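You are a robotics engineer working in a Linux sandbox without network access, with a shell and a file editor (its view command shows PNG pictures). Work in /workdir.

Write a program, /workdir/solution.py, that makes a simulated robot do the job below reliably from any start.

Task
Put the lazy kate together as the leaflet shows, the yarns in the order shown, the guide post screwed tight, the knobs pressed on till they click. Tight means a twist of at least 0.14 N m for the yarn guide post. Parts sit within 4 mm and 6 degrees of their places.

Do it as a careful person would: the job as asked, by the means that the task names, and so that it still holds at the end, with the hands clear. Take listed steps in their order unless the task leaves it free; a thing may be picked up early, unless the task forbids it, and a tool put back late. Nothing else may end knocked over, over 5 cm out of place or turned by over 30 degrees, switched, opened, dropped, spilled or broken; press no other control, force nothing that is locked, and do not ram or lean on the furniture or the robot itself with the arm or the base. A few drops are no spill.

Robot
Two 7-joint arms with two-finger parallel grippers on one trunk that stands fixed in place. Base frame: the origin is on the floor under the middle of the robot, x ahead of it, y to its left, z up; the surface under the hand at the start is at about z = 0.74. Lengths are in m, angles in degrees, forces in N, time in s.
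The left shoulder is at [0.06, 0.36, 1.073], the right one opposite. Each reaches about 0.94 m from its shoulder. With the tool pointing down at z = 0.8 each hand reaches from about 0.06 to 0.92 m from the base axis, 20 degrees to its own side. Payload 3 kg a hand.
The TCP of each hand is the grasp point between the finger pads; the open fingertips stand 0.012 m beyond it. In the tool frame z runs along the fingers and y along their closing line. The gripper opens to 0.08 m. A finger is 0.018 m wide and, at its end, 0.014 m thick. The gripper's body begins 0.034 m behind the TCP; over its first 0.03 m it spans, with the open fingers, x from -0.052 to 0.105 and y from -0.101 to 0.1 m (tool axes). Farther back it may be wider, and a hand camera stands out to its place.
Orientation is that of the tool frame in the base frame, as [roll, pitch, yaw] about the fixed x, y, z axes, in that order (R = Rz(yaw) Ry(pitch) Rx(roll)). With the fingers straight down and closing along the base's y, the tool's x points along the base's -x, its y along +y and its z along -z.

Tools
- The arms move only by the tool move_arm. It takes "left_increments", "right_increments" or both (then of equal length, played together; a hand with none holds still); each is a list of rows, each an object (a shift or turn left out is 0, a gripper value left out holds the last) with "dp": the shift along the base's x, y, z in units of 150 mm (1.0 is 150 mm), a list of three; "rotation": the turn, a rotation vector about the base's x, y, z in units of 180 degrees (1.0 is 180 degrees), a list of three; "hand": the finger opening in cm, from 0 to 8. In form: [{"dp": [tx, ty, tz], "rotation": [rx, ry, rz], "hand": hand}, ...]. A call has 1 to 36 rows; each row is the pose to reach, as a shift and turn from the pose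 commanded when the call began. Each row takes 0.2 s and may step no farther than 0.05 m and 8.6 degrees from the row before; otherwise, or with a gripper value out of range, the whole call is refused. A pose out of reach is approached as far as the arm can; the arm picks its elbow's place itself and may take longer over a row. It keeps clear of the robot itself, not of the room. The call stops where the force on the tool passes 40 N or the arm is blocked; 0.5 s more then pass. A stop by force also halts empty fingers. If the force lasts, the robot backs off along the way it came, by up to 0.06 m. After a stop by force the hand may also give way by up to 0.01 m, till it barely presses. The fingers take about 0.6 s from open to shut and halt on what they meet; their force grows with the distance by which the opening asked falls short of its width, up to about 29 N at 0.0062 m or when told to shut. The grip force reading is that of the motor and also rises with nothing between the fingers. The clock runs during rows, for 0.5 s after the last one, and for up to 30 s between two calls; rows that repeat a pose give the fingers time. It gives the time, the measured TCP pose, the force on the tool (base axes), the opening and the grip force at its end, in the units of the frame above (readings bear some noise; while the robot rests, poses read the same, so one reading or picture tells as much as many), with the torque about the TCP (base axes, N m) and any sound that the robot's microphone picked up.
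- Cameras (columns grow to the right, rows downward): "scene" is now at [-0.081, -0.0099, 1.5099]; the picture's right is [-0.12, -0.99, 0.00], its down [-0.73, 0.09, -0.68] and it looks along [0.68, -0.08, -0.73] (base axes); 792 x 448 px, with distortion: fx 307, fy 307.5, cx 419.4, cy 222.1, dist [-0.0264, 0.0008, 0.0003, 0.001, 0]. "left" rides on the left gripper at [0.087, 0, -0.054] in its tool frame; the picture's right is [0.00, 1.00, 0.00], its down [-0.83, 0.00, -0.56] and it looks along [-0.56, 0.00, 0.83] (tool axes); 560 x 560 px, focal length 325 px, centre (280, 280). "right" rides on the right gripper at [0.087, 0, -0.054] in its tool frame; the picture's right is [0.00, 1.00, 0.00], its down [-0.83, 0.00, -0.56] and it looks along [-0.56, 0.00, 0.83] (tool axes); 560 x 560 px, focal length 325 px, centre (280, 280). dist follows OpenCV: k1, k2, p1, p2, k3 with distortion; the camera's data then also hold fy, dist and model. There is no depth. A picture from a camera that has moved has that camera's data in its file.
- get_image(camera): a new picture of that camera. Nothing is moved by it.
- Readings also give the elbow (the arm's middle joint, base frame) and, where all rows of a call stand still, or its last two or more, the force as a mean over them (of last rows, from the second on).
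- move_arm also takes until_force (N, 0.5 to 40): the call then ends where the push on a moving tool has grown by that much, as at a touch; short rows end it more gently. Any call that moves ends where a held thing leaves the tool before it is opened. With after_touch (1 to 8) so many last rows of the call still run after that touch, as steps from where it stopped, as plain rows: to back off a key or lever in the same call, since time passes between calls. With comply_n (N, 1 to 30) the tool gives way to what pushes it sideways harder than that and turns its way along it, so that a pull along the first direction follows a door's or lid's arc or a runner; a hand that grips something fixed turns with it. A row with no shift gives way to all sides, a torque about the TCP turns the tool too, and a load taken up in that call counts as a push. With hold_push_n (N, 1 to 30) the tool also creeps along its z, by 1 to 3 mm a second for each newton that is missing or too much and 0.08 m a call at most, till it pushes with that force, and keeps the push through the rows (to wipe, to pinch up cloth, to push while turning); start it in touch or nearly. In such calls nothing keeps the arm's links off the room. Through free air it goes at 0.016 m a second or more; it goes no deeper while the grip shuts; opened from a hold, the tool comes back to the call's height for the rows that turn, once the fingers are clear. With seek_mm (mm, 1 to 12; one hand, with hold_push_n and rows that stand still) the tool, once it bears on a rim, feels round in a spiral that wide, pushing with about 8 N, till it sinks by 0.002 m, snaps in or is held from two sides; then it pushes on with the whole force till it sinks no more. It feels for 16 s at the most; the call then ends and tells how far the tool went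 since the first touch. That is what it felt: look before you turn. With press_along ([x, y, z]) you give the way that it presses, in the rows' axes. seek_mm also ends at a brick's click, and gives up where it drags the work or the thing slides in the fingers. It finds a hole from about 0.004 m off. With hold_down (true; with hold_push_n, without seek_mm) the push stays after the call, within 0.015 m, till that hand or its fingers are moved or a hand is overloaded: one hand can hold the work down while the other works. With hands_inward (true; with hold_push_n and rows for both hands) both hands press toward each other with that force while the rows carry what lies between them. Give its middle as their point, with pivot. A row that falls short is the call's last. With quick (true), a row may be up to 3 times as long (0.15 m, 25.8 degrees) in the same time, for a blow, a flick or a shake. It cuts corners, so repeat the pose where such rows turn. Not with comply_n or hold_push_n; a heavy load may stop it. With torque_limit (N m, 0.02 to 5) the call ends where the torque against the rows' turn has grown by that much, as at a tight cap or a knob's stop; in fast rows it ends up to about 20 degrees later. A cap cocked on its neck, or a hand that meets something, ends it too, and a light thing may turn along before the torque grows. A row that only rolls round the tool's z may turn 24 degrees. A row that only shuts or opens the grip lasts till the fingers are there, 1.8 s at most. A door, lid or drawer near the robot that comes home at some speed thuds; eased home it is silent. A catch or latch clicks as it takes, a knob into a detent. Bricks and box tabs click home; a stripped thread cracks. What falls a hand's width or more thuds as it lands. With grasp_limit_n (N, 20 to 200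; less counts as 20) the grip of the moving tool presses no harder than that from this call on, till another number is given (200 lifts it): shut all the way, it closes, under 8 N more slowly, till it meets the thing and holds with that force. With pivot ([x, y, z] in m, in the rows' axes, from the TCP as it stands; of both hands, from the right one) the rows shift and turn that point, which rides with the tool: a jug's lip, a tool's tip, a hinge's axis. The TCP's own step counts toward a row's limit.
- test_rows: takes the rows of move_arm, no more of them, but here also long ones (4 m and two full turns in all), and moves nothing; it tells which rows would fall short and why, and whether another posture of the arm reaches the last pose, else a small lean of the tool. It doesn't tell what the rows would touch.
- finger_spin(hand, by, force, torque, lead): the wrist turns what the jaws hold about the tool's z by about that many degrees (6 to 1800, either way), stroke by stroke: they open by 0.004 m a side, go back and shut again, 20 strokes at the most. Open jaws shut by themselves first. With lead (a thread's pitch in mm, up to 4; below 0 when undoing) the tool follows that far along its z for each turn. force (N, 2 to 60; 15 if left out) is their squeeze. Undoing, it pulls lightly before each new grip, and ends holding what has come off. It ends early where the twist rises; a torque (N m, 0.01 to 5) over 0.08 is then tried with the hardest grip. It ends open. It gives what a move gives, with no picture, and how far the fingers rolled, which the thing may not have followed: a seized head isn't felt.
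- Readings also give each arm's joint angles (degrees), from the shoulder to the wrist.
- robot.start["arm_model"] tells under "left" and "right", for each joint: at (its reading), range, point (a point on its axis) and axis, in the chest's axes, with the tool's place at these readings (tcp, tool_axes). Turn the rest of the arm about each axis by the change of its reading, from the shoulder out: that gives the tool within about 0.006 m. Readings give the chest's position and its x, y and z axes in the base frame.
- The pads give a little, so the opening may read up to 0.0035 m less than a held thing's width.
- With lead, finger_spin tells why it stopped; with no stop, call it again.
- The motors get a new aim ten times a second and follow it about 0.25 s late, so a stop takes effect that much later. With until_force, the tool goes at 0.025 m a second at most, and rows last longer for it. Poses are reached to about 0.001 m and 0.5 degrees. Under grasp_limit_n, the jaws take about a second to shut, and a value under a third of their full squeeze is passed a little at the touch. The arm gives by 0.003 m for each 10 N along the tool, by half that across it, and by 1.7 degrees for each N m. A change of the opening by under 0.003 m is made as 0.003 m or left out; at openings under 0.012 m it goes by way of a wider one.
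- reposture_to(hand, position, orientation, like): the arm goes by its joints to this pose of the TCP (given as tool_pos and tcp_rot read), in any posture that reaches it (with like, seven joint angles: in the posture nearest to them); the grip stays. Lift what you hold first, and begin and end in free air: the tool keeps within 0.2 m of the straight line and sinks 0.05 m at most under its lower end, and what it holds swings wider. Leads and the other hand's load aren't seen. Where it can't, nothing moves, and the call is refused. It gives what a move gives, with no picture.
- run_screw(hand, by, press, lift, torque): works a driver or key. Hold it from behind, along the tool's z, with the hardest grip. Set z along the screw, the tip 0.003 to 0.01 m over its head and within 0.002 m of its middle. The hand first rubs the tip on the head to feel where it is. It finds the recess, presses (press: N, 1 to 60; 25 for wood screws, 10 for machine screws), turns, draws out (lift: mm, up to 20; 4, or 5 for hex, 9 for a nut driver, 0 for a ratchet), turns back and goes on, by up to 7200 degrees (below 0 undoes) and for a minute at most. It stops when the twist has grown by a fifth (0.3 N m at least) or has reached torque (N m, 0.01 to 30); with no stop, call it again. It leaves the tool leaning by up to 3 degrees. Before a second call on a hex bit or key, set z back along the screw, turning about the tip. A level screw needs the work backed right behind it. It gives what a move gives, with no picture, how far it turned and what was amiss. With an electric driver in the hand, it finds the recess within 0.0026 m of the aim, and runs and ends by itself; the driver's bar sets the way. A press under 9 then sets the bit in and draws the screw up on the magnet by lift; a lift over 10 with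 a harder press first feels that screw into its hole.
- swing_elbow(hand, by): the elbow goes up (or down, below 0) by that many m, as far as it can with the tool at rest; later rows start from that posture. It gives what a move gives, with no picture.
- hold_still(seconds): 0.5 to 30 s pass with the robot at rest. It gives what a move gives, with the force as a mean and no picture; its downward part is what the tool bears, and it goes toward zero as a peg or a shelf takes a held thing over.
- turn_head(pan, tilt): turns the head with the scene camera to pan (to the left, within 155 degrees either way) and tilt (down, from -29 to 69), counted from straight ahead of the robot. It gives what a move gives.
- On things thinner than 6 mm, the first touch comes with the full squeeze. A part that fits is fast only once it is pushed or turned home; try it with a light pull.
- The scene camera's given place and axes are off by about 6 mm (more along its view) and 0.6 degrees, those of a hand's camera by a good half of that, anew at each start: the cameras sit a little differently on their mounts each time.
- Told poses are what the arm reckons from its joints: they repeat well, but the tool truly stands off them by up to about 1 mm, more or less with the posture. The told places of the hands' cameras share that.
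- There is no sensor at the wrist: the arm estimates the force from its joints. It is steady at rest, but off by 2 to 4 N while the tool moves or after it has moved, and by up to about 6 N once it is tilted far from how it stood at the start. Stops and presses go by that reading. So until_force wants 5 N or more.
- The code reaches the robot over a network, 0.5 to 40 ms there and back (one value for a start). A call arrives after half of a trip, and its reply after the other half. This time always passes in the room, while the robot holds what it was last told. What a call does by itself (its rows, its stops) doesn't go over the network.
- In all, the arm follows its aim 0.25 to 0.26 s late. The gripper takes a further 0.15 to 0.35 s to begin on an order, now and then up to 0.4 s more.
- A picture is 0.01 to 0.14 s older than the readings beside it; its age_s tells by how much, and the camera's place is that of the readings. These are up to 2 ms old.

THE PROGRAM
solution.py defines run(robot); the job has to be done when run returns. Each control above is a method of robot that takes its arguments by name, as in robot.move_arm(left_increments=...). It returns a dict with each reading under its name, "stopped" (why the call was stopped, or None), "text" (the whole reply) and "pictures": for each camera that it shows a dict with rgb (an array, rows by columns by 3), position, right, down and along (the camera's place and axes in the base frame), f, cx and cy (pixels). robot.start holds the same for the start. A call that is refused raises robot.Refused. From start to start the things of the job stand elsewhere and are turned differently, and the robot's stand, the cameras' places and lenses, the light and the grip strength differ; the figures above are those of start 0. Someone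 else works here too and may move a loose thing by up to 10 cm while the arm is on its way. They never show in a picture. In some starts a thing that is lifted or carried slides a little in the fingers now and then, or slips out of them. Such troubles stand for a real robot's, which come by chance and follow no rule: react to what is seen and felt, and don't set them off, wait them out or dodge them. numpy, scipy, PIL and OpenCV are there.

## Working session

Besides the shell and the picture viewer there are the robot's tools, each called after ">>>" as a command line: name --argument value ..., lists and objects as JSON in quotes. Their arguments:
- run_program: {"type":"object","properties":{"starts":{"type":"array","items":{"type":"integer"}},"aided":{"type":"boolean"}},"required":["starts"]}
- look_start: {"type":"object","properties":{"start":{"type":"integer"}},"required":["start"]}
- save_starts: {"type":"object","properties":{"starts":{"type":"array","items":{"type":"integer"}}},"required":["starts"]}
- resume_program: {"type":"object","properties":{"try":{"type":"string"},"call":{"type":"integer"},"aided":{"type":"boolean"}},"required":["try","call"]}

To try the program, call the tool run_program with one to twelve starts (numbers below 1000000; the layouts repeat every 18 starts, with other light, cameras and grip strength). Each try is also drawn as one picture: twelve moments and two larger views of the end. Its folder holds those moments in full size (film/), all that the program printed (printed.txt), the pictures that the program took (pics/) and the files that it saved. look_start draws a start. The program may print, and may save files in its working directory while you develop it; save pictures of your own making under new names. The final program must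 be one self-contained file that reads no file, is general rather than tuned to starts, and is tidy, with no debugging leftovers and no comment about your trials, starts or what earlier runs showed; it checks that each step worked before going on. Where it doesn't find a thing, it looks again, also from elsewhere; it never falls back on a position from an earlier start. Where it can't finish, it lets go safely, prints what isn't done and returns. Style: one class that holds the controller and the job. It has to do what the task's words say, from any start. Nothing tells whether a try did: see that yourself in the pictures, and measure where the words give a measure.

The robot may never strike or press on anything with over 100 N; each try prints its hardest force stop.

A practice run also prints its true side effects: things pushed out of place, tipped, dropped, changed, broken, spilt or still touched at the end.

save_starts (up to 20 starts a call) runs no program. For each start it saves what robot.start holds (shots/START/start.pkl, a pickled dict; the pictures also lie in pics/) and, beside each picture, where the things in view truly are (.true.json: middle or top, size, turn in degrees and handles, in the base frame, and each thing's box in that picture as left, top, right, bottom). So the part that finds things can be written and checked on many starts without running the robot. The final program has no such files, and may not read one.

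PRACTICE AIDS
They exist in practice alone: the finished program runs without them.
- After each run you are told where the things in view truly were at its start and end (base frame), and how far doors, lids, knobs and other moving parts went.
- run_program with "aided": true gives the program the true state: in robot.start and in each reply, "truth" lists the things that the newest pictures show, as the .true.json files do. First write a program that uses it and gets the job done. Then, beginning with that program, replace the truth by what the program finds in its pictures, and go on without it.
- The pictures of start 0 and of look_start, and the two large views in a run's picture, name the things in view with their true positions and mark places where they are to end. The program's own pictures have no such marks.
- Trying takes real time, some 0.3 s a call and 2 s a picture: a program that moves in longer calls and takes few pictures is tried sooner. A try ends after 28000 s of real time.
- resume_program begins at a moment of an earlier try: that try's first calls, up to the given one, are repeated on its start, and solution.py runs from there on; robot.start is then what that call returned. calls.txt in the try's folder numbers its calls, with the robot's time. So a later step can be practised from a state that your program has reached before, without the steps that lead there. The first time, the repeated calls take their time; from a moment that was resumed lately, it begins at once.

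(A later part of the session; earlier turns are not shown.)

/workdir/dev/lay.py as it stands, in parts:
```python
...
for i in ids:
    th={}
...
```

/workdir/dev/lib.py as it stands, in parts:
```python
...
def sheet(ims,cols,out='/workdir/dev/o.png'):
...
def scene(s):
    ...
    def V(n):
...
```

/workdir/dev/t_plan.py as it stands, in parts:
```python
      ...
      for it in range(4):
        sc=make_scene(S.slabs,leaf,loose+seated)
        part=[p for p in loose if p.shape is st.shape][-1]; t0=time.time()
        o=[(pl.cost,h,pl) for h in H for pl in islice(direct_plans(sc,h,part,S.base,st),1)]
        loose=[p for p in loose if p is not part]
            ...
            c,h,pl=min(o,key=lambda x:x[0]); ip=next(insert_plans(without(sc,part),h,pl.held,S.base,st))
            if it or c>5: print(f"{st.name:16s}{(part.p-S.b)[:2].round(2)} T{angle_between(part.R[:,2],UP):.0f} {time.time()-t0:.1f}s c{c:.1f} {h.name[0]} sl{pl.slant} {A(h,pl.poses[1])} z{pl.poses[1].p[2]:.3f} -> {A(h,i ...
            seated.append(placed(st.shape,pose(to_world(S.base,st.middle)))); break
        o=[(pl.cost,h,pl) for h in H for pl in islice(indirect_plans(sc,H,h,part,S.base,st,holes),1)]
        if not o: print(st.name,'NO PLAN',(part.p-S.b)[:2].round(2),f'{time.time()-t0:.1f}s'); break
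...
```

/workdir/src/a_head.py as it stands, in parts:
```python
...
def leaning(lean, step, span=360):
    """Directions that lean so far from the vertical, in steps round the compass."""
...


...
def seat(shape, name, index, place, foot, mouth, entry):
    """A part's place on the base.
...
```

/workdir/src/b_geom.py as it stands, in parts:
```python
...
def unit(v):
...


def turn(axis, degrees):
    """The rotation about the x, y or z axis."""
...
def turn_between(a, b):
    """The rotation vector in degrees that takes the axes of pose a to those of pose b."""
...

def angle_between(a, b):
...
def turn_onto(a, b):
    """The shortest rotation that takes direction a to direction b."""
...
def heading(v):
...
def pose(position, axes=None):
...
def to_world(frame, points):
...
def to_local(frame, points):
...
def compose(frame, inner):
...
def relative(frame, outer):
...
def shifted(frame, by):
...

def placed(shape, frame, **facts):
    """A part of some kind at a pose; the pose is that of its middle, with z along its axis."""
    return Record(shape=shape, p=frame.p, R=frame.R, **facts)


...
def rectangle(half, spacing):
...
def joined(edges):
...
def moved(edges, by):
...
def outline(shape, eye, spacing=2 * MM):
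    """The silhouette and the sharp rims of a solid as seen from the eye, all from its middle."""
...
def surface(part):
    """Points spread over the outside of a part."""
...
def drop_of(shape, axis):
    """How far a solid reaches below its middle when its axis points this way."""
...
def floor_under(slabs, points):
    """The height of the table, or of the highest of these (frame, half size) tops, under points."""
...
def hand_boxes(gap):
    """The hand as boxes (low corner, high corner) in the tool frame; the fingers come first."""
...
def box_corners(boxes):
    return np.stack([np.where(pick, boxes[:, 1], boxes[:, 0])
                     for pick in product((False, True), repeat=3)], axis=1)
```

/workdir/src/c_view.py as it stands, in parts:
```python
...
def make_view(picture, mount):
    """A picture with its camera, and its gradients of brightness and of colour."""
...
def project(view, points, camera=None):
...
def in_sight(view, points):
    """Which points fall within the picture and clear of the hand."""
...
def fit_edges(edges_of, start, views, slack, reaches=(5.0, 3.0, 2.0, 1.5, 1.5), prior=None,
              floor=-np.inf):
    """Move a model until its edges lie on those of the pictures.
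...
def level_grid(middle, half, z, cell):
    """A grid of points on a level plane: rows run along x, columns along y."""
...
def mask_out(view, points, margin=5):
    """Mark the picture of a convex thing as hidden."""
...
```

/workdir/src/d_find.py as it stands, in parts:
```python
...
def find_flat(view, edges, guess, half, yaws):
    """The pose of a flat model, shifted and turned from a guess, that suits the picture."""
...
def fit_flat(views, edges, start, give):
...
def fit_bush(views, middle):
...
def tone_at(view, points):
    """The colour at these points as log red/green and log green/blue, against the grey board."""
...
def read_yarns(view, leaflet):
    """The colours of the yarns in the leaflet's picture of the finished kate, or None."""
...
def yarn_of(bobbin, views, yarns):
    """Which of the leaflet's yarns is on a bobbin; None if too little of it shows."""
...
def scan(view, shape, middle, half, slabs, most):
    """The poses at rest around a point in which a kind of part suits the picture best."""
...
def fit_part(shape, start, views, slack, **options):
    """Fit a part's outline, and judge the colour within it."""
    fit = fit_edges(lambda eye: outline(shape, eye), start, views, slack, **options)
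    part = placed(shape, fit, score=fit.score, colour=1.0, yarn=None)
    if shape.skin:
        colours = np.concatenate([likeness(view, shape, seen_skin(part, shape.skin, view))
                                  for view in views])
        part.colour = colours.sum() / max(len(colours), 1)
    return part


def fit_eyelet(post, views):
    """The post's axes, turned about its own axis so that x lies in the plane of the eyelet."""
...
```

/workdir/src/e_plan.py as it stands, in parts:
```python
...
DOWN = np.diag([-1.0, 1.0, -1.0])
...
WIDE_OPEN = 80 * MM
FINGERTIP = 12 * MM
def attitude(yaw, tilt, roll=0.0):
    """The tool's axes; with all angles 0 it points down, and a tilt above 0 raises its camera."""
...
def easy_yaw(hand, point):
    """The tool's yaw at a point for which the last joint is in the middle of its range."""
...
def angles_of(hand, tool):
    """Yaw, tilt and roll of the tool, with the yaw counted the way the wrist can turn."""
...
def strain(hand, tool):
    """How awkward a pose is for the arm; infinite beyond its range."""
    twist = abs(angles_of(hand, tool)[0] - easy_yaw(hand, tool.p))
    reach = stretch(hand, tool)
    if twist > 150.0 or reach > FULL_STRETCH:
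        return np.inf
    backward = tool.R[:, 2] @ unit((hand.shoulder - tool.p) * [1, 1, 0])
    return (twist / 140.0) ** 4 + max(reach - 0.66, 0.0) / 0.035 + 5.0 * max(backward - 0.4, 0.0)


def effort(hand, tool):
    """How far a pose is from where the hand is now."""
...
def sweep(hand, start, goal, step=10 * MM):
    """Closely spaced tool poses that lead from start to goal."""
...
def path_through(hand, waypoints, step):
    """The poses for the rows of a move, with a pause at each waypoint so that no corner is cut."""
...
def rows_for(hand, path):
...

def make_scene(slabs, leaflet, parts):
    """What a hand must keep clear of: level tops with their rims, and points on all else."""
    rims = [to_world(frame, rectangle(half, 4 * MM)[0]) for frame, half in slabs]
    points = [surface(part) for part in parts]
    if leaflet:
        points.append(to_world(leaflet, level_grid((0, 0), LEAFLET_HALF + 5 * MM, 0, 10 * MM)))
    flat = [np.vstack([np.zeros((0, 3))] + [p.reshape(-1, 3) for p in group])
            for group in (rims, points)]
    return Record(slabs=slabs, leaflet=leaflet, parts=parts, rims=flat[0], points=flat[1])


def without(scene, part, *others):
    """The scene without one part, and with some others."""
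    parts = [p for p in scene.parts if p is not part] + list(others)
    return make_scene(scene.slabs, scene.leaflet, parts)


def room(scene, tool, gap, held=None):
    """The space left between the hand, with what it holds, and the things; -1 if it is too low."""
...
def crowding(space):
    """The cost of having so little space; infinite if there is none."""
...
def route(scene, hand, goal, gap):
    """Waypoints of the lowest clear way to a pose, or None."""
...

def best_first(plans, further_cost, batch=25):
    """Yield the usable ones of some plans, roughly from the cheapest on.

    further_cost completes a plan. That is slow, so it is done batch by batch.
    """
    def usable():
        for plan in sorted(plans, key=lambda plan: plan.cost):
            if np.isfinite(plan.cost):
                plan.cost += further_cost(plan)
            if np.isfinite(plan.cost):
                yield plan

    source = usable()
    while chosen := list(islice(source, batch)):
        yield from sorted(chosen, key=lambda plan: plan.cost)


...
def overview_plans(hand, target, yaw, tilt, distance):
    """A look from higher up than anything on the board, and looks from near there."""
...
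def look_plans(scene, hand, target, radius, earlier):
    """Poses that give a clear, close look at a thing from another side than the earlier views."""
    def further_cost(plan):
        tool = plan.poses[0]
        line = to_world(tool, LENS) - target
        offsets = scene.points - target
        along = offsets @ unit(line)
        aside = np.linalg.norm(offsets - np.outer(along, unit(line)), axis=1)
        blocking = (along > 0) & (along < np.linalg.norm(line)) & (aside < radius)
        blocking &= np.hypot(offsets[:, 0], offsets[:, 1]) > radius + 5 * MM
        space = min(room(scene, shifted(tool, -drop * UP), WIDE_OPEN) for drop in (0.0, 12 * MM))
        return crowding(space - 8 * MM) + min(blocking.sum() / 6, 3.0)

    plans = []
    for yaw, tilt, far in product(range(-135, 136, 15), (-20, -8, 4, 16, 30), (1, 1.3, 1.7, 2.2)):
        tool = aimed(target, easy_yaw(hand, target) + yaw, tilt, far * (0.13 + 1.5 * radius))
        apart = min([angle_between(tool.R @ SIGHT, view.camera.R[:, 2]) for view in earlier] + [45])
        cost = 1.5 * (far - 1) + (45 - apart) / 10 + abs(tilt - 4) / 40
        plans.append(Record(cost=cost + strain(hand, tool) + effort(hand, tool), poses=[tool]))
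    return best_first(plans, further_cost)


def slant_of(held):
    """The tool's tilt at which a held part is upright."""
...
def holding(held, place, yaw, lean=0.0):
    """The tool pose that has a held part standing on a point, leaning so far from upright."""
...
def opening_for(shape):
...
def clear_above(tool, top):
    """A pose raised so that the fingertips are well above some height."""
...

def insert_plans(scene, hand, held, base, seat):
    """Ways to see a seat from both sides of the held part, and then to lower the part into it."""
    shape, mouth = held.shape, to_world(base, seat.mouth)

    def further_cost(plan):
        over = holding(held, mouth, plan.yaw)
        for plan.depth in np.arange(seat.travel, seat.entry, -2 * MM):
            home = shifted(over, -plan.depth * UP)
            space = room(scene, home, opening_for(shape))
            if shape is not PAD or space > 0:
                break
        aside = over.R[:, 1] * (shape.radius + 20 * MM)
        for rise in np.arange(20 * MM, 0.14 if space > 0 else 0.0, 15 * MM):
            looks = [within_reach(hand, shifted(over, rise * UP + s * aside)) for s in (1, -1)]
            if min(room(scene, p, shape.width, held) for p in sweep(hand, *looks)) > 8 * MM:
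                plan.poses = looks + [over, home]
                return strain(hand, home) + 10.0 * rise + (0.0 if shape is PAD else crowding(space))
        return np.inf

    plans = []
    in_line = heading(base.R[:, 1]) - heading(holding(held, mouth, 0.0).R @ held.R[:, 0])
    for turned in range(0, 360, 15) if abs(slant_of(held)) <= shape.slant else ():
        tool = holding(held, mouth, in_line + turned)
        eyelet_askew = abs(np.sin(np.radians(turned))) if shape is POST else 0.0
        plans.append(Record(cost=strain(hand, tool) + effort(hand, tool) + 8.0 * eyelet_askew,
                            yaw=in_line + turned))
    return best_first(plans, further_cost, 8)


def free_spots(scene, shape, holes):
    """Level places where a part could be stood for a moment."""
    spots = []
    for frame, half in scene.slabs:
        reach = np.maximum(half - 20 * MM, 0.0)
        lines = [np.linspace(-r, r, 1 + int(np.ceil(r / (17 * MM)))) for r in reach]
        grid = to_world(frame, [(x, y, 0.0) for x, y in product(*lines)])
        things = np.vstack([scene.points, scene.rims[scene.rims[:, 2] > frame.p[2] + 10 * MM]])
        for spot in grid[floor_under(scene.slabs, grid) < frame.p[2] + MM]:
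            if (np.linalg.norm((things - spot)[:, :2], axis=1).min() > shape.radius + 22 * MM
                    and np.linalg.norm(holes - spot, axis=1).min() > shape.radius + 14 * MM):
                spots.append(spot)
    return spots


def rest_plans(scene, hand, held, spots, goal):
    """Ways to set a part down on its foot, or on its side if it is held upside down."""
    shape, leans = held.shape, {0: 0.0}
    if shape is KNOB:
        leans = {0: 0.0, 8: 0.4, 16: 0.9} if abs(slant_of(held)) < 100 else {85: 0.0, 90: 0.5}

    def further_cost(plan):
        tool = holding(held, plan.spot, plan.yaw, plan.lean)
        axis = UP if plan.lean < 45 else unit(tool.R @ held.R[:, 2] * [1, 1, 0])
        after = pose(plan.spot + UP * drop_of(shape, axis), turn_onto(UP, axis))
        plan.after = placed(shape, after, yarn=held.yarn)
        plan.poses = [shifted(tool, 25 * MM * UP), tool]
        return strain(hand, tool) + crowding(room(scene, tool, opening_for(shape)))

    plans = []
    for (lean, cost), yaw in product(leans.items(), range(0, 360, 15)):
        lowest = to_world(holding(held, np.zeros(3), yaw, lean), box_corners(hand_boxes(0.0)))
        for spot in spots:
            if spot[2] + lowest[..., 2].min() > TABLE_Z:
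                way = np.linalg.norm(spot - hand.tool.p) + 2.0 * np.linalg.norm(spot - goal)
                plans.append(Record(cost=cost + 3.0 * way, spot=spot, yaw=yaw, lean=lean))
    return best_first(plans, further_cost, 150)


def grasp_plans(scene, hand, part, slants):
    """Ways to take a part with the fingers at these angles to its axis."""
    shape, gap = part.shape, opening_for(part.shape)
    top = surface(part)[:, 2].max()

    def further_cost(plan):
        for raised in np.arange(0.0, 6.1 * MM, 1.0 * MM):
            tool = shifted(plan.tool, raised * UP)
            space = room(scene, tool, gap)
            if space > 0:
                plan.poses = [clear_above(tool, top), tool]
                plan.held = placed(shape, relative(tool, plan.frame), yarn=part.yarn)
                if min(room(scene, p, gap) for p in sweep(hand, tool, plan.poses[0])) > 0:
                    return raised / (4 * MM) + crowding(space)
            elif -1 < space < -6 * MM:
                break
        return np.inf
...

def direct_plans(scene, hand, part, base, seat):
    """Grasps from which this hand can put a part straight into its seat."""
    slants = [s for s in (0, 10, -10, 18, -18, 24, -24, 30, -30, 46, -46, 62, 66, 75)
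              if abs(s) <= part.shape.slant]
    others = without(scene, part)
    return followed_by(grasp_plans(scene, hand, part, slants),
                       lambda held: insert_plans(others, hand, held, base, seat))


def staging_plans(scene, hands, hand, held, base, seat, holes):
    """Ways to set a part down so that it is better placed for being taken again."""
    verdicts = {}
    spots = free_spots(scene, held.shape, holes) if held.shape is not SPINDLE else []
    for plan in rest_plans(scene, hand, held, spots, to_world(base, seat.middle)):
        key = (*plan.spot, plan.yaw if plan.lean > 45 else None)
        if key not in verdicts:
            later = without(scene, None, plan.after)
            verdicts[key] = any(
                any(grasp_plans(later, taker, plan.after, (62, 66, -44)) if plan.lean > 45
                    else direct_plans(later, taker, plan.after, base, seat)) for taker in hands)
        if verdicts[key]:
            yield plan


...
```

```bash
cd /workdir; python3 - <<'E'
p='/workdir/src/e_plan.py'; s=open(p).read()
s=s.replace("twist > 150.0","twist > 157.0")
s=s.replace('''def best_first(plans, further_cost, batch=25):
    """Yield the usable ones of some plans, roughly from the cheapest on.

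    further_cost completes a plan. That is slow, so it is done batch by batch.
    """
    def usable():
        for plan in sorted(plans, key=lambda plan: plan.cost):
            if np.isfinite(plan.cost):
                plan.cost += further_cost(plan)
            if np.isfinite(plan.cost):
                yield plan

    source = usable()
    while chosen := list(islice(source, batch)):
        yield from sorted(chosen, key=lambda plan: plan.cost)
''','''def by_cost(plans):
    return sorted((plan for plan in plans if np.isfinite(plan.cost)), key=lambda plan: plan.cost)


def best_first(plans, further_cost, batch=25):
    """Yield the usable ones of some ranked plans, roughly from the cheapest on.

    further_cost completes a plan. That is slow, so it is done batch by batch.
    """
    def usable():
        for plan in plans:
            plan.cost += further_cost(plan)
            if np.isfinite(plan.cost):
                yield plan

    source = usable()
    while chosen := by_cost(islice(source, batch)):
        yield from chosen
''')
s=s.replace("best_first(plans, further_cost)\n","best_first(by_cost(plans), further_cost)\n").replace("best_first(plans, further_cost, 8)","best_first(by_cost(plans), further_cost, 8)")
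i=s.index('def rest_plans'); 
s=s[:i]+'''def rest_plans(scene, hand, held, spots, goal):
    """Ways to set a part down, on its foot or else on its side, on the way to a goal."""
    shape = held.shape
    leans = {POST.name: (0, 90), SPINDLE.name: (90,), PAD.name: (0,), BOBBIN.name: (0, 90),
             KNOB.name: (0, 8, 16, 85)}[shape.name]

    def further_cost(plan):
        touching = holding(held, plan.spot, plan.yaw, plan.lean)
        tool = shifted(touching, 2.5 * MM * UP)
        axis = UP if plan.lean < 45 else unit(tool.R @ held.R[:, 2] * [1, 1, 0])
        after = pose(plan.spot + UP * drop_of(shape, axis), turn_onto(UP, axis))
        plan.after = placed(shape, after, yarn=held.yarn)
        plan.poses = [shifted(tool, 25 * MM * UP), tool]
        return strain(hand, tool) + crowding(room(scene, tool, opening_for(shape)))

    plans = []
    for lean, yaw in product(leans, range(0, 360, 15)):
        tool = holding(held, np.zeros(3), yaw, lean)
        lowest = to_world(tool, box_corners(hand_boxes(0.0)))[..., 2].min()
        for spot in spots:
            if spot[2] + lowest > TABLE_Z and tool.R[2, 2] < -0.2:
                way = np.linalg.norm(spot - hand.tool.p) + 2.0 * np.linalg.norm(spot - goal)
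                plans.append(Record(cost=lean / 16 + 3.0 * way, spot=spot, yaw=yaw, lean=lean))
    return best_first(by_cost(plans), further_cost, 100)


def grasp_plans(scene, hand, part, slants):
    """Ways to take a part with the fingers at these angles to its axis."""
    shape, gap = part.shape, opening_for(part.shape)
    top = surface(part)[:, 2].max()

    def further_cost(plan):
        for shallower in np.arange(0.0, 6.1 * MM, 1.0 * MM):
            tool = shifted(plan.tool, -shallower * plan.tool.R[:, 2])
            space = room(scene, tool, gap)
            if space > 0:
                plan.poses = [clear_above(tool, top), tool]
                plan.held = placed(shape, relative(tool, plan.frame), yarn=part.yarn)
                if min(room(scene, p, gap) for p in sweep(hand, tool, plan.poses[0])) > 0:
                    return shallower / (4 * MM) + crowding(space)
            elif -1 < space < -6 * MM:
                break
        return np.inf

    plans = []
    ends = (1, -1) if shape.reversible and part.R[2, 2] < 0.5 else (1,)
    for end, slant, spin in product(ends, slants, range(0, 360, 15)):
        axis = end * part.R[:, 2]
        frame = pose(part.p, turn_onto(UP, axis))
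        axes = frame.R @ attitude(heading(axis) + spin, slant)
        tilt = angle_between(axes[:, 2], -UP)
        if tilt < 50 and abs(axes[2, 1]) < 0.3:
            along = shape.grip[1] + (shape.grip[0] - shape.grip[1]) * np.cos(np.radians(slant))
            tool = pose(part.p + axis * (along - shape.length / 2), axes)
            cost = abs(slant) / 15 + (tilt / 35) ** 2 + 4.0 * abs(axes[2, 1])
            plans.append(Record(cost=cost + strain(hand, tool) + effort(hand, tool), tool=tool,
                                frame=frame, slant=slant))
    return best_first(by_cost(plans), further_cost)


def followed_by(grasps, next_plans):
    """Those grasps after which there is a way to go on."""
    onward = {}

    def further_cost(plan):
        if plan.slant not in onward:
            onward[plan.slant] = min([p.cost for p in islice(next_plans(plan.held), 1)] + [np.inf])
        return onward[plan.slant]

    return best_first(grasps, further_cost)


def direct_plans(scene, hand, part, base, seat):
    """Grasps from which this hand can put a part straight into its seat."""
    slants = [s for s in (0, 10, -10, 18, -18, 24, -24, 30, -30, 46, -46, 62, 66, 75)
              if abs(s) <= part.shape.slant]
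    others = without(scene, part)
    return followed_by(grasp_plans(scene, hand, part, slants),
                       lambda held: insert_plans(others, hand, held, base, seat))


def staging_plans(scene, hands, hand, held, base, seat):
    """Ways to set a part down so that it is better placed for being taken again."""
    verdicts = {}
    spots = free_spots(scene, held.shape)
    for plan in rest_plans(scene, hand, held, spots, to_world(base, seat.middle)):
        key = (*plan.spot, plan.yaw if plan.lean > 45 else None)
        if key not in verdicts:
            later = without(scene, None, plan.after)
            verdicts[key] = any(
                any(grasp_plans(later, taker, plan.after, (62, 65))) if plan.lean > 45
                else any(direct_plans(later, taker, plan.after, base, seat)) for taker in hands)
        if verdicts[key]:
            yield plan


def indirect_plans(scene, hands, hand, part, base, seat):
    """Grasps from which this hand can set a part down to have it taken again."""
    slants = [0, 10, -10, 20, -20, 30, -30, -44, 62, 65, 72, 90, -90, 152, 156, -134]
    others = without(scene, part)
    return followed_by(grasp_plans(scene, hand, part, slants),
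                       lambda held: staging_plans(others, hands, hand, held, base, seat))
'''
s=s.replace("def free_spots(scene, shape, holes):","def free_spots(scene, shape):").replace("np.linalg.norm(holes - spot","np.linalg.norm(scene.holes - spot")
s=s.replace('''def make_scene(slabs, leaflet, parts):
    """What a hand must keep clear of: level tops with their rims, and points on all else."""
    rims = [to_world(frame, rectangle(half, 4 * MM)[0]) for frame, half in slabs]
    points = [surface(part) for part in parts]
    if leaflet:
        points.append(to_world(leaflet, level_grid((0, 0), LEAFLET_HALF + 5 * MM, 0, 10 * MM)))
    flat = [np.vstack([np.zeros((0, 3))] + [p.reshape(-1, 3) for p in group])
            for group in (rims, points)]
    return Record(slabs=slabs, leaflet=leaflet, parts=parts, rims=flat[0], points=flat[1])


def without(scene, part, *others):
    """The scene without one part, and with some others."""
    parts = [p for p in scene.parts if p is not part] + list(others)
    return make_scene(scene.slabs, scene.leaflet, parts)
''','''def stacked(groups):
    return np.vstack([np.zeros((0, 3))] + [points.reshape(-1, 3) for points in groups])


def make_scene(base, board, leaflet, parts):
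    """What a hand must keep clear of: level tops with their rims, and points on all else."""
    slabs, holes, points = [], [], [surface(part) for part in parts]
    if base:
        slabs.append((base, BASE_HALF))
        holes.append(to_world(base, np.vstack([BUSHES, STUD])))
    if board:
        slabs += [(board, BOARD_HALF), (compose(board, pose(RACK_SLOTS[1])), RACK_HALF)]
        holes.append(to_world(board, RACK_SLOTS))
    if leaflet:
        points.append(to_world(leaflet, level_grid((0, 0), LEAFLET_HALF + 5 * MM, 0, 10 * MM)))
    rims = [to_world(frame, rectangle(half, 4 * MM)[0]) for frame, half in slabs]
    return Record(base=base, board=board, leaflet=leaflet, parts=parts, slabs=slabs,
                  rims=stacked(rims), holes=stacked(holes), points=stacked(points))


def without(scene, part, *others):
    """The scene without one part, and with some others."""
    parts = [p for p in scene.parts if p is not part] + list(others)
    return make_scene(scene.base, scene.board, scene.leaflet, parts)
''')
s=s.replace("held, base, seat","held, seat").replace("part, base, seat","part, seat").replace("plan.after, base, seat","plan.after, seat").replace("to_world(base, seat.","to_world(scene.base, seat.").replace("heading(base.R[:, 1])","heading(scene.base.R[:, 1])")
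open(p,'w').write(s)
p='/workdir/dev/t_plan.py'; s=open(p).read()
s=s.replace(",S.base,st,holes",",st").replace(",S.base,st",",st").replace("make_scene(S.slabs,leaf","make_scene(S.base,S.board,leaf").replace("if it or c>5","if it or c>7")
open(p,'w').write(s)
E
OMP_NUM_THREADS=1 python3 dev/t_plan.py 0 1 2 3 5 6 > /tmp/o1 2>&1 & OMP_NUM_THREADS=1 python3 dev/t_plan.py 9 11 12 13 14 16 > /tmp/o2 2>&1; wait; cat /tmp/o1 /tmp/o2
```

```text
== start 0 [ 0.675 -0.02   0.77 ]
guide post      [-0.04 -0.37] T91 2.5s c9.5 r sl72 [-109  -19    0] z0.764 REST [120  72   0] at [-0.05  -0.032  0.   ] lean 0
guide post      [-0.05 -0.03] T0 0.6s c2.4 r sl0 [0 0 0] z0.821 -> [90  0  0] d14
== start 1 [ 0.625 -0.02   0.77 ]
guide post      [-0.04 -0.39] T91 0.4s c13.7 r sl-90 [30  1  0] z0.762 REST [75  0  0] at [-0.05  -0.032  0.   ] lean 90
guide post      [-0.05 -0.03] T90 3.3s c7.8 l sl62 [-105  -28    0] z0.794 REST [-105   62    0] at [-0.05   0.032  0.   ] lean 0
guide post      [-0.05  0.03] T0 0.5s c2.5 r sl0 [15  0  0] z0.821 -> [105   0   0] d14
== start 2 [0.575 0.03  0.77 ]
guide post      [-0.08 -0.38] T91 4.1s c7.9 r sl62 [ 59 -29   0] z0.764 REST [105  62   0] at [-0.05  -0.032  0.   ] lean 0
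guide post      [-0.05 -0.03] T0 0.8s c2.5 l sl0 [-15   0   0] z0.821 -> [-105    0    0] d14
== start 3 [ 0.625 -0.17   0.77 ]
guide post      [-0.03 -0.38] T91 2.9s c8.3 r sl72 [126 -19   0] z0.764 REST [90 72  0] at [-0.05  -0.032  0.   ] lean 0
guide post      [-0.05 -0.03] T0 0.6s c2.2 r sl0 [0 0 0] z0.821 -> [90  0  0] d14
== start 5 [ 0.625 -0.12   0.77 ]
guide post      [-0.12 -0.32] T91 3.8s c7.7 r sl62 [-38 -29   0] z0.764 REST [90 62  0] at [-0.05  -0.032  0.   ] lean 0
guide post      [-0.05 -0.03] T0 0.7s c2.2 r sl0 [0 0 0] z0.821 -> [90  0  0] d14
== start 6 [ 0.575 -0.02   0.77 ]
guide post      [-0.12 -0.28] T91 3.0s c7.7 r sl62 [ 63 -29   0] z0.764 REST [105  62   0] at [-0.05  -0.032  0.   ] lean 0
guide post      [-0.05 -0.03] T0 0.6s c2.4 r sl0 [15  0  0] z0.821 -> [105   0   0] d14
left knob NO PLAN [-0.18  0.16] 6.3s
== start 9 [ 0.575 -0.02   0.77 ]
guide post NO PLAN [-0.05 -0.3 ] 0.1s
middle knob     [-0.16  0.04] T90 27.9s c8.6 r sl62 [  1 -28   0] z0.756 REST [150  62   0] at [-0.05  -0.065  0.   ] lean 0
middle knob     [-0.05 -0.06] T0 3.4s c3.7 r sl-10 [ 15 -10   0] z0.792 -> [ 30 -10   0] d11
left knob       [-0.12  0.42] T90 11.8s c8.7 l sl62 [-88 -28   0] z0.756 REST [-150   62    0] at [-0.05  0.13  0.  ] lean 0
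left knob       [-0.05  0.13] T0 2.6s c2.9 l sl-10 [-30 -10   0] z0.792 -> [-30 -10   0] d11
== start 11 [ 0.575 -0.12   0.77 ]
guide post      [-0.12 -0.34] T91 5.7s c8.4 r sl62 [119 -29   0] z0.764 REST [90 62  0] at [-0.017  0.032  0.   ] lean 0
guide post      [-0.02  0.03] T0 1.0s c4.1 r sl-10 [ 15 -10   0] z0.821 -> [105 -10   0] d14
== start 12 [ 0.675 -0.12   0.77 ]
guide post      [-0.07 -0.33] T91 1.8s c7.8 r sl72 [-36 -19   0] z0.764 REST [90 72  0] at [-0.05  -0.032  0.   ] lean 0
guide post      [-0.05 -0.03] T0 0.6s c2.3 r sl0 [0 0 0] z0.821 -> [90  0  0] d14
right knob      [0.16 0.26] T0 0.5s c7.6 l sl-30 [-15 -30   0] z0.764 -> [-45 -30   0] d11
== start 13 [ 0.575 -0.07   0.77 ]
guide post NO PLAN [-0.06 -0.33] 0.1s
== start 14 [0.575 0.03  0.77 ]
guide post      [-0.07 -0.3 ] T91 2.9s c8.1 r sl72 [126 -19   0] z0.764 REST [120  72   0] at [-0.05  -0.032  0.   ] lean 0
guide post      [-0.05 -0.03] T0 0.6s c2.5 l sl0 [-15   0   0] z0.821 -> [-105    0    0] d14
== start 16 [ 0.575 -0.02   0.77 ]
guide post NO PLAN [-0.08 -0.33] 0.1s
```

```bash
cd /workdir; cat > /tmp/a.py <<'E'
exec(open('/workdir/dev/t_plan.py').read().split('for s in map')[0])
ims=[]
for s in (9,13,16,1):
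    S=scene(s); print(s,[(k,(ps.p-S.b).round(3)[:2].tolist(),round(heading(ps.R[:,2]))) for k,ps,t in S.parts if ps.p[1]<S.b[1] and k in('post','bobbin')])
    ims.append(S.V('sur_right_1').raw[:440])
sheet(ims,2)
E
OMP_NUM_THREADS=1 python3 /tmp/a.py; python3 dev/lay.py 2>&1 | head -5
```

```text
9 [('bobbin', [-0.116, -0.092], 0), ('bobbin', [-0.124, -0.196], 0), ('bobbin', [0.147, -0.238], 0), ('post', [-0.051, -0.297], -141)]
13 [('bobbin', [0.083, -0.333], 0), ('bobbin', [-0.044, -0.264], 0), ('bobbin', [0.173, -0.339], 0), ('post', [-0.055, -0.33], 165)]
16 [('bobbin', [0.188, -0.302], 0), ('bobbin', [0.093, -0.399], 0), ('bobbin', [-0.093, -0.232], 0), ('post', [-0.075, -0.334], 165)]
1 [('bobbin', [0.109, -0.24], 0), ('bobbin', [0.128, -0.382], 0), ('bobbin', [-0.125, -0.24], 0), ('post', [-0.045, -0.388], 30)]
0: base 0.675,-0.02 yaw-90 | blue 174,-260 | cork -128,109 | cork 178,278 z752 T22 | cork 185,377 z750 T15 | end -122,167 | end 10,216 | end 78,390 | red -104,-221 | whit 171,-352 | yarn -34,-358 y161 t91 
1: base 0.625,-0.02 yaw-90 | blue -125,-240 | cork -140,247 z751 T19 | cork -138,169 z751 T21 | cork 170,271 | end -106,411 z755 T23 | end -79,206 | end 120,365 | red 109,-240 | whit 128,-382 | yarn -36,-383 y120 t91 
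2: base 0.575,0.03 yaw-90 | blue 94,-413 z786 T16 | cork -59,410 z750 T15 | cork 93,379 | cork 165,325 | end -130,52 | end -101,189 | end 17,265 | red -131,-107 | whit -126,-253 | yarn -90,-391 y-31 t91 
3: base 0.625,-0.17 yaw-90 | blue -121,-194 | cork -123,150 | cork 25,205 | cork 182,336 z751 T17 | end -71,184 | end 5,398 | end 52,384 | red 126,-266 | whit 2,-308 | yarn -25,-386 y36 t91 
4: base 0.575,0.03 yaw-90 | blue 27,-328 | cork -71,213 | cork -63,399 | cork 11,346 | end 8,202 | end 150,279 | end 163,370 | lazy 317,13 y-86 t0 | red 11,-250 | whit -73,-207 | yarn -103,-312 y121 t91 
```

View /workdir/dev/o.png

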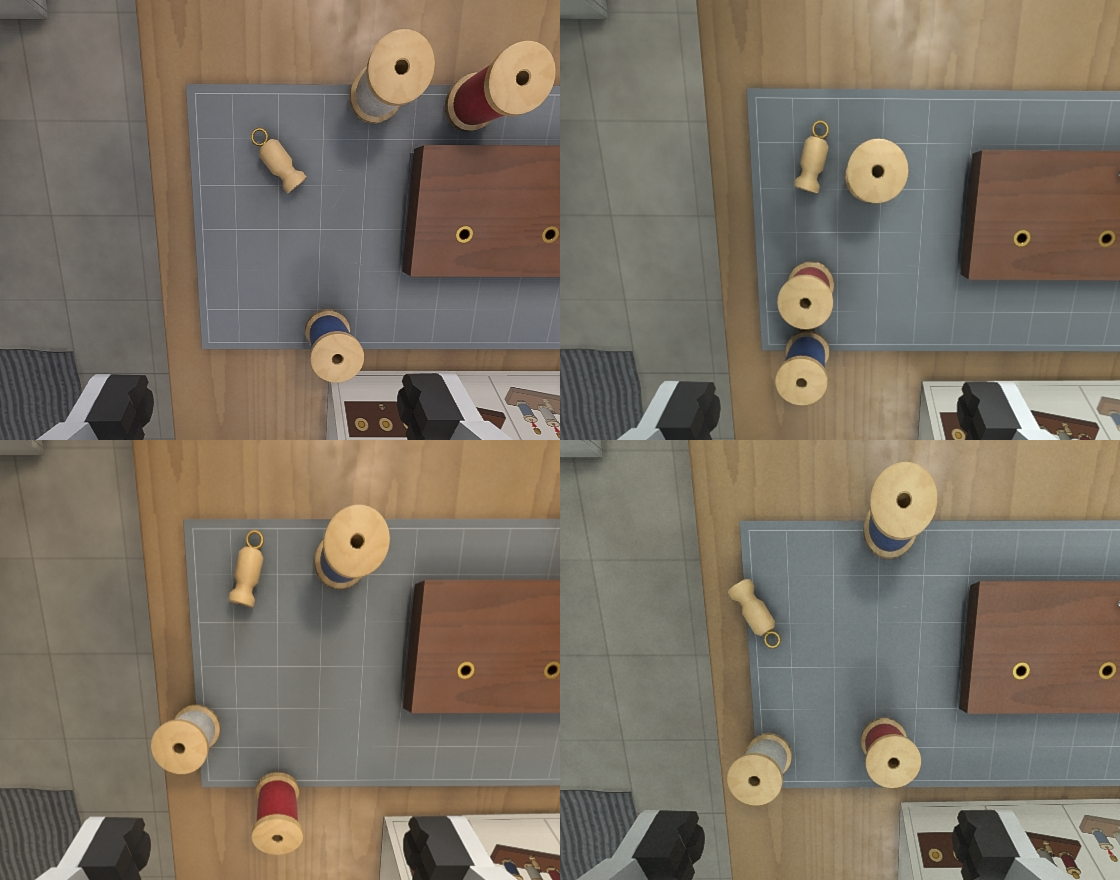

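```bash
cd /workdir; python3 - <<'E'
p='/workdir/src/e_plan.py'; s=open(p).read()
s=s.replace("KNOB.name: (0, 8, 16, 85)}","KNOB.name: (0, 8, 16, 85, 92)}")
s=s.replace("shape.radius + 14 * MM):","shape.radius + 12 * MM):")
s=s.replace('''    def further_cost(plan):
        touching = holding(held, plan.spot, plan.yaw, plan.lean)
        tool = shifted(touching, 2.5 * MM * UP)
        axis = UP if plan.lean < 45 else unit(tool.R @ held.R[:, 2] * [1, 1, 0])
        after = pose(plan.spot + UP * drop_of(shape, axis), turn_onto(UP, axis))
        plan.after = placed(shape, after, yarn=held.yarn)
        plan.poses = [shifted(tool, 25 * MM * UP), tool]
        return strain(hand, tool) + crowding(room(scene, tool, opening_for(shape)))

    plans = []
    for lean, yaw in product(leans, range(0, 360, 15)):
        tool = holding(held, np.zeros(3), yaw, lean)
        lowest = to_world(tool, box_corners(hand_boxes(0.0)))[..., 2].min()
        for spot in spots:
            if spot[2] + lowest > TABLE_Z and tool.R[2, 2] < -0.2:
                way = np.linalg.norm(spot - hand.tool.p) + 2.0 * np.linalg.norm(spot - goal)
                plans.append(Record(cost=lean / 16 + 3.0 * way, spot=spot, yaw=yaw, lean=lean))
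''','''    def further_cost(plan):
        tool = shifted(plan.tool, plan.spot)
        plan.poses = [shifted(tool, 25 * MM * UP), tool]
        cost = strain(hand, tool)
        return cost + crowding(room(scene, tool, opening_for(shape))) if cost < np.inf else cost

    plans = []
    for lean, yaw in product(leans, range(0, 360, 15)):
        tool = holding(held, 2.5 * MM * UP, yaw, lean)
        lowest = to_world(tool, box_corners(hand_boxes(0.0)))[..., 2].min()
        axis = UP if lean < 45 else unit(tool.R @ held.R[:, 2] * [1, 1, 0])
        rest = pose(UP * drop_of(shape, axis), turn_onto(UP, axis))
        for spot in spots:
            if spot[2] + lowest > TABLE_Z and tool.R[2, 2] < -0.2:
                way = np.linalg.norm(spot - hand.tool.p) + 2.0 * np.linalg.norm(spot - goal)
                plans.append(Record(cost=lean / 16 + 3.0 * way, spot=spot, yaw=yaw, lean=lean,
                                    tool=tool, after=placed(shape, shifted(rest, spot), held.yarn)))
''')
s=s.replace("relative(tool, plan.frame), yarn=part.yarn)","relative(tool, plan.frame), part.yarn)")
i=s.index('def staging_plans')
s=s[:i]+'''def staging_plans(scene, hands, hand, held, seat):
    """Ways to set a part down so that it is better placed for being taken again."""
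    def onward(plan, taker):
        later = without(scene, None, plan.after)
        if plan.lean < 45:
            return direct_plans(later, taker, plan.after, seat)
        return grasp_plans(later, taker, plan.after, (62, 65))

    verdicts = {}
    goal = to_world(scene.base, seat.middle)
    for plan in rest_plans(scene, hand, held, free_spots(scene, held.shape), goal):
        key = (*plan.spot, plan.yaw if plan.lean > 45 else None)
        if key not in verdicts:
            verdicts[key] = any(any(onward(plan, taker)) for taker in hands)
        if verdicts[key]:
            yield plan


def aside_plans(scene, hand, held, blocked):
    """Ways to set a part down on the board, well away from a point where it was in the way."""
    spots = [spot for spot in free_spots(scene, held.shape)
             if spot[2] < scene.board.p[2] + MM and np.linalg.norm(spot - blocked) > 0.17]
    return rest_plans(scene, hand, held, spots, hand.tool.p)


def indirect_plans(scene, hand, part, set_down_plans):
    """Grasps from which this hand can set a part down again."""
    slants = [0, 10, -10, 20, -20, 30, -30, -44, 62, 65, 72, 90, -90, 152, 156, -134]
    others = without(scene, part)
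    return followed_by(grasp_plans(scene, hand, part, slants),
                       lambda held: set_down_plans(others, hand, held))
'''
open(p,'w').write(s)
p='/workdir/src/b_geom.py'; s=open(p).read()
s=s.replace('''def placed(shape, frame, **facts):''','''def placed(shape, frame, yarn=None, **facts):''').replace("R=frame.R, **facts)","R=frame.R, yarn=yarn, **facts)")
s=s.replace('''    return np.stack([np.where(pick, boxes[:, 1], boxes[:, 0])
                     for pick in product((False, True), repeat=3)], axis=1)''','''    return np.where(list(product((False, True), repeat=3)), boxes[:, 1:], boxes[:, :1])''')
open(p,'w').write(s)
p='/workdir/src/d_find.py'; s=open(p).read()
s=s.replace("score=fit.score, colour=1.0, yarn=None)","score=fit.score, colour=1.0)")
s+='''

def on_leaflet(view, leaflet, point):
    """Whether a point would be hidden by the leaflet, so that what shows there is only printed."""
    eye, spot = to_local(leaflet, [view.camera.p, point])
    crossing = eye + (spot - eye) * eye[2] / (eye[2] - spot[2])
    return spot[2] < 0 < eye[2] and (np.abs(crossing[:2]) < LEAFLET_HALF).all()


def floor_for(shape, guess, scene):
    """The height under which a part's edges are hidden: an upright spindle stands in a hole."""
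    return floor_under(scene.slabs, guess.p) + MM if shape is SPINDLE and guess.R[2, 2] > 0.9 else 0.0


def is_sure(part):
    return part.score * part.colour ** 0.5 > 0.36 and part.colour > 0.5


def spot_parts(view, scene, shape, middle, half):
    """The parts of a kind that one picture shows around a point, besides the known ones."""
    found = []
    slack = (np.eye(3), [4 * MM, 4 * MM, 3 * MM, 8.0, 8.0, 8.0])
    for guess in scan(view, shape, middle, half, scene.slabs, 8):
        part = fit_part(shape, guess, [view], slack, reaches=(3.0, 2.0, 1.5),
                        floor=floor_for(shape, guess, scene))
        if (is_sure(part) and in_sight(view, part.p) and not on_leaflet(view, scene.leaflet, part.p)
                and (shape is not SPINDLE or spindle_is_real(view, scene, part))):
            found.append(part)
            mask_out(view, surface(part), 3)
    return found


def spindle_is_real(view, scene, spindle):
    """Any two lines look like a spindle, so it has to stand in a hole or show where it ends."""
    if spindle.R[2, 2] > 0.9:
        return np.linalg.norm((scene.holes - spindle.p)[:, :2], axis=1).min() < 6 * MM
    return False


def refit_part(part, views, scene):
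    """The best pose of a part in close pictures, and by how much it beats quite other poses."""
    shape = part.shape
    starts = [part] + scan(views[0], shape, part.p, (25 * MM, 25 * MM), scene.slabs, 2)
    if shape is KNOB or shape is PAD or (shape is BOBBIN and part.R[2, 2] > 0.5):
        starts += [pose(part.p, turn_onto(UP, axis)) for axis in shape.rests
                   if shape is KNOB or axis[2] > 0.5]
    elif part.R[2, 2] < 0.5:
        starts += [pose(start.p, start.R @ turn("x", 180)) for start in starts]
    slack = (np.eye(3), [6 * MM, 6 * MM, 5 * MM, 12.0, 12.0, 12.0])
    fits = [fit_part(shape, start, views, slack, reaches=(8.0, 5.0, 3.0, 2.0, 1.5, 1.5),
                     floor=floor_for(shape, start, scene)) for start in starts]
    best = max(fits, key=lambda fit: fit.score)
    if shape.reversible and best.R[2, 2] < 0:
        best.R = best.R @ turn("x", 180)
    alike = (np.abs if shape.reversible else np.array)([fit.R[:, 2] @ best.R[:, 2] for fit in fits])
    return best, best.score - max([0.0] + [fit.score for fit, a in zip(fits, alike) if a < 0.8])


def fit_held(held, views):
    """The pose of a part in the fingers, in the tool's frame; it may have slid or swivelled."""
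    views = [Record(**{**vars(view), "camera": relative(view.tool, view.camera)}) for view in views]
    slack = (np.eye(3), [3 * MM, 0.7 * MM, 3 * MM, 2.0, 3.0, 2.0])
    slides = [shifted(held, slide * MM * held.R[:, 2]) for slide in (0, -4, 4, -9, -15)]
    starts = slides + [pose(start.p @ turn("y", swivel).T, turn("y", swivel) @ start.R)
                       for start in slides[:2] for swivel in (-8, 8, -18, 18)]
    fits = [fit_part(held.shape, start, views, slack, reaches=(10.0, 6.0, 4.0, 2.5, 1.5, 1.5))
            for start in starts]
    best = max(fits, key=lambda fit: fit.score + 0.03 * (fit is fits[0]))
    best.yarn = held.yarn
    if held.shape is POST:
        best.R = fit_eyelet(best, views)
    return best


def fit_tip(views, base, seat):
    """The top of a seat's spindle, which may lean a little in its bush."""
    foot = pose(to_world(base, BUSHES[seat.index] - BUSH_DEPTH * UP))
    middle = UP * SPINDLE.length / 2
    floor = to_world(base, seat.middle)[2] - seat.shape.length / 2 - 5 * MM
    slack = (np.eye(3), [0.7 * MM, 0.7 * MM, 0.7 * MM, 1.5, 1.5, 0.01])

    def edges(eye):
        spindle = moved(outline(SPINDLE, eye - middle, MM), middle)
        if seat.shape is not KNOB:
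            return spindle
        bobbin = UP * (BUSH_DEPTH + PAD.length + BOBBIN.length / 2)
        return joined([spindle, moved(outline(BOBBIN, eye - bobbin), bobbin)])

    fits = [fit_edges(edges, pose(foot.p, turn_onto(UP, axis)), views, slack, prior=foot,
                      reaches=(3.0, 2.0, 1.5, 1.5), floor=floor - 8 * MM * (seat.shape is KNOB))
            for axis in [UP] + leaning(1.3, 60)]
    best = max(fits, key=lambda fit: fit.score)
    return to_world(best, 2 * middle), best.score
'''
open(p,'w').write(s)
E
cat > src/f_job.py <<'E'


# ---------------------------------------------------------------------------- the job
TRAVEL_STEP, CARRY_STEP, GENTLE_STEP, FEELING_STEP = 40 * MM, 25 * MM, 6 * MM, 2.5 * MM
CALIBRATION_LOOKS = [(0, -20, 0.22), (-70, 0, 0.2), (-70, 25, 0.24), (0, 20, 0.2), (70, 25, 0.24),
                     (70, 0, 0.2)]
# Looks over the table, as (x, y) from the board's middle, yaw and tilt, for the left hand's half.
FIRST_LOOKS = [(0.06, 0.08, 0, 20), (0.06, 0.30, 0, 20)]
FURTHER_LOOKS = [(0.08, 0.30, -80, 15), (0.08, 0.12, 80, 15), (-0.18, 0.30, 0, 25),
                 (-0.18, 0.05, 0, 25), (0.22, 0.34, 0, 5)]


class KateAssembler:
    """Takes the robot through the leaflet's steps, and keeps track of where everything is.

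    A step that goes wrong raises RuntimeError. It is then tried again from what is found.
    """

    def __init__(self, robot):
        self.robot = robot
        self.hands = [Record(name=name, side=side, shoulder=np.array([0.06, 0.36 * side, 1.073]),
                             mount=np.zeros(6), white=None, held=None, parked=False)
                      for name, side in (("right", -1), ("left", 1))]
        self.base = self.board = self.leaflet = self.yarns = None
        self.loose = []         # the parts that lie about
        self.filled = []        # the seats that have a part in them
        self.done = []          # the seats whose part is fast and was seen to sit right
        self.lost_near = []     # where parts have gone missing
        self.blocked = None     # the point that the part in the hand is being moved away from
        self.fastened = False   # whether the last part was felt to be tight or heard to click
        self.take_readings(robot.start)

    # ------------------------------------------------------------------------ the robot
    def take_readings(self, reply):
        for hand in self.hands:
            if f"{hand.name}_tool_pos" in reply:
                angles = reply[f"{hand.name}_tcp_rot"]
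                hand.tool = pose(reply[f"{hand.name}_tool_pos"],
                                 Rotation.from_euler("xyz", angles, degrees=True).as_matrix())
                hand.gap = reply[f"{hand.name}_finger_gap"]
                hand.force = np.array(reply[f"{hand.name}_ft_force"])

    def call(self, control, **arguments):
        reply = getattr(self.robot, control)(**arguments)
        self.take_readings(reply)
        if hand := self.holder():
            if hand.gap < hand.held.shape.width - 6 * MM:
                self.lose_part(hand)
        if "snap" in reply["text"] or "click" in reply["text"]:
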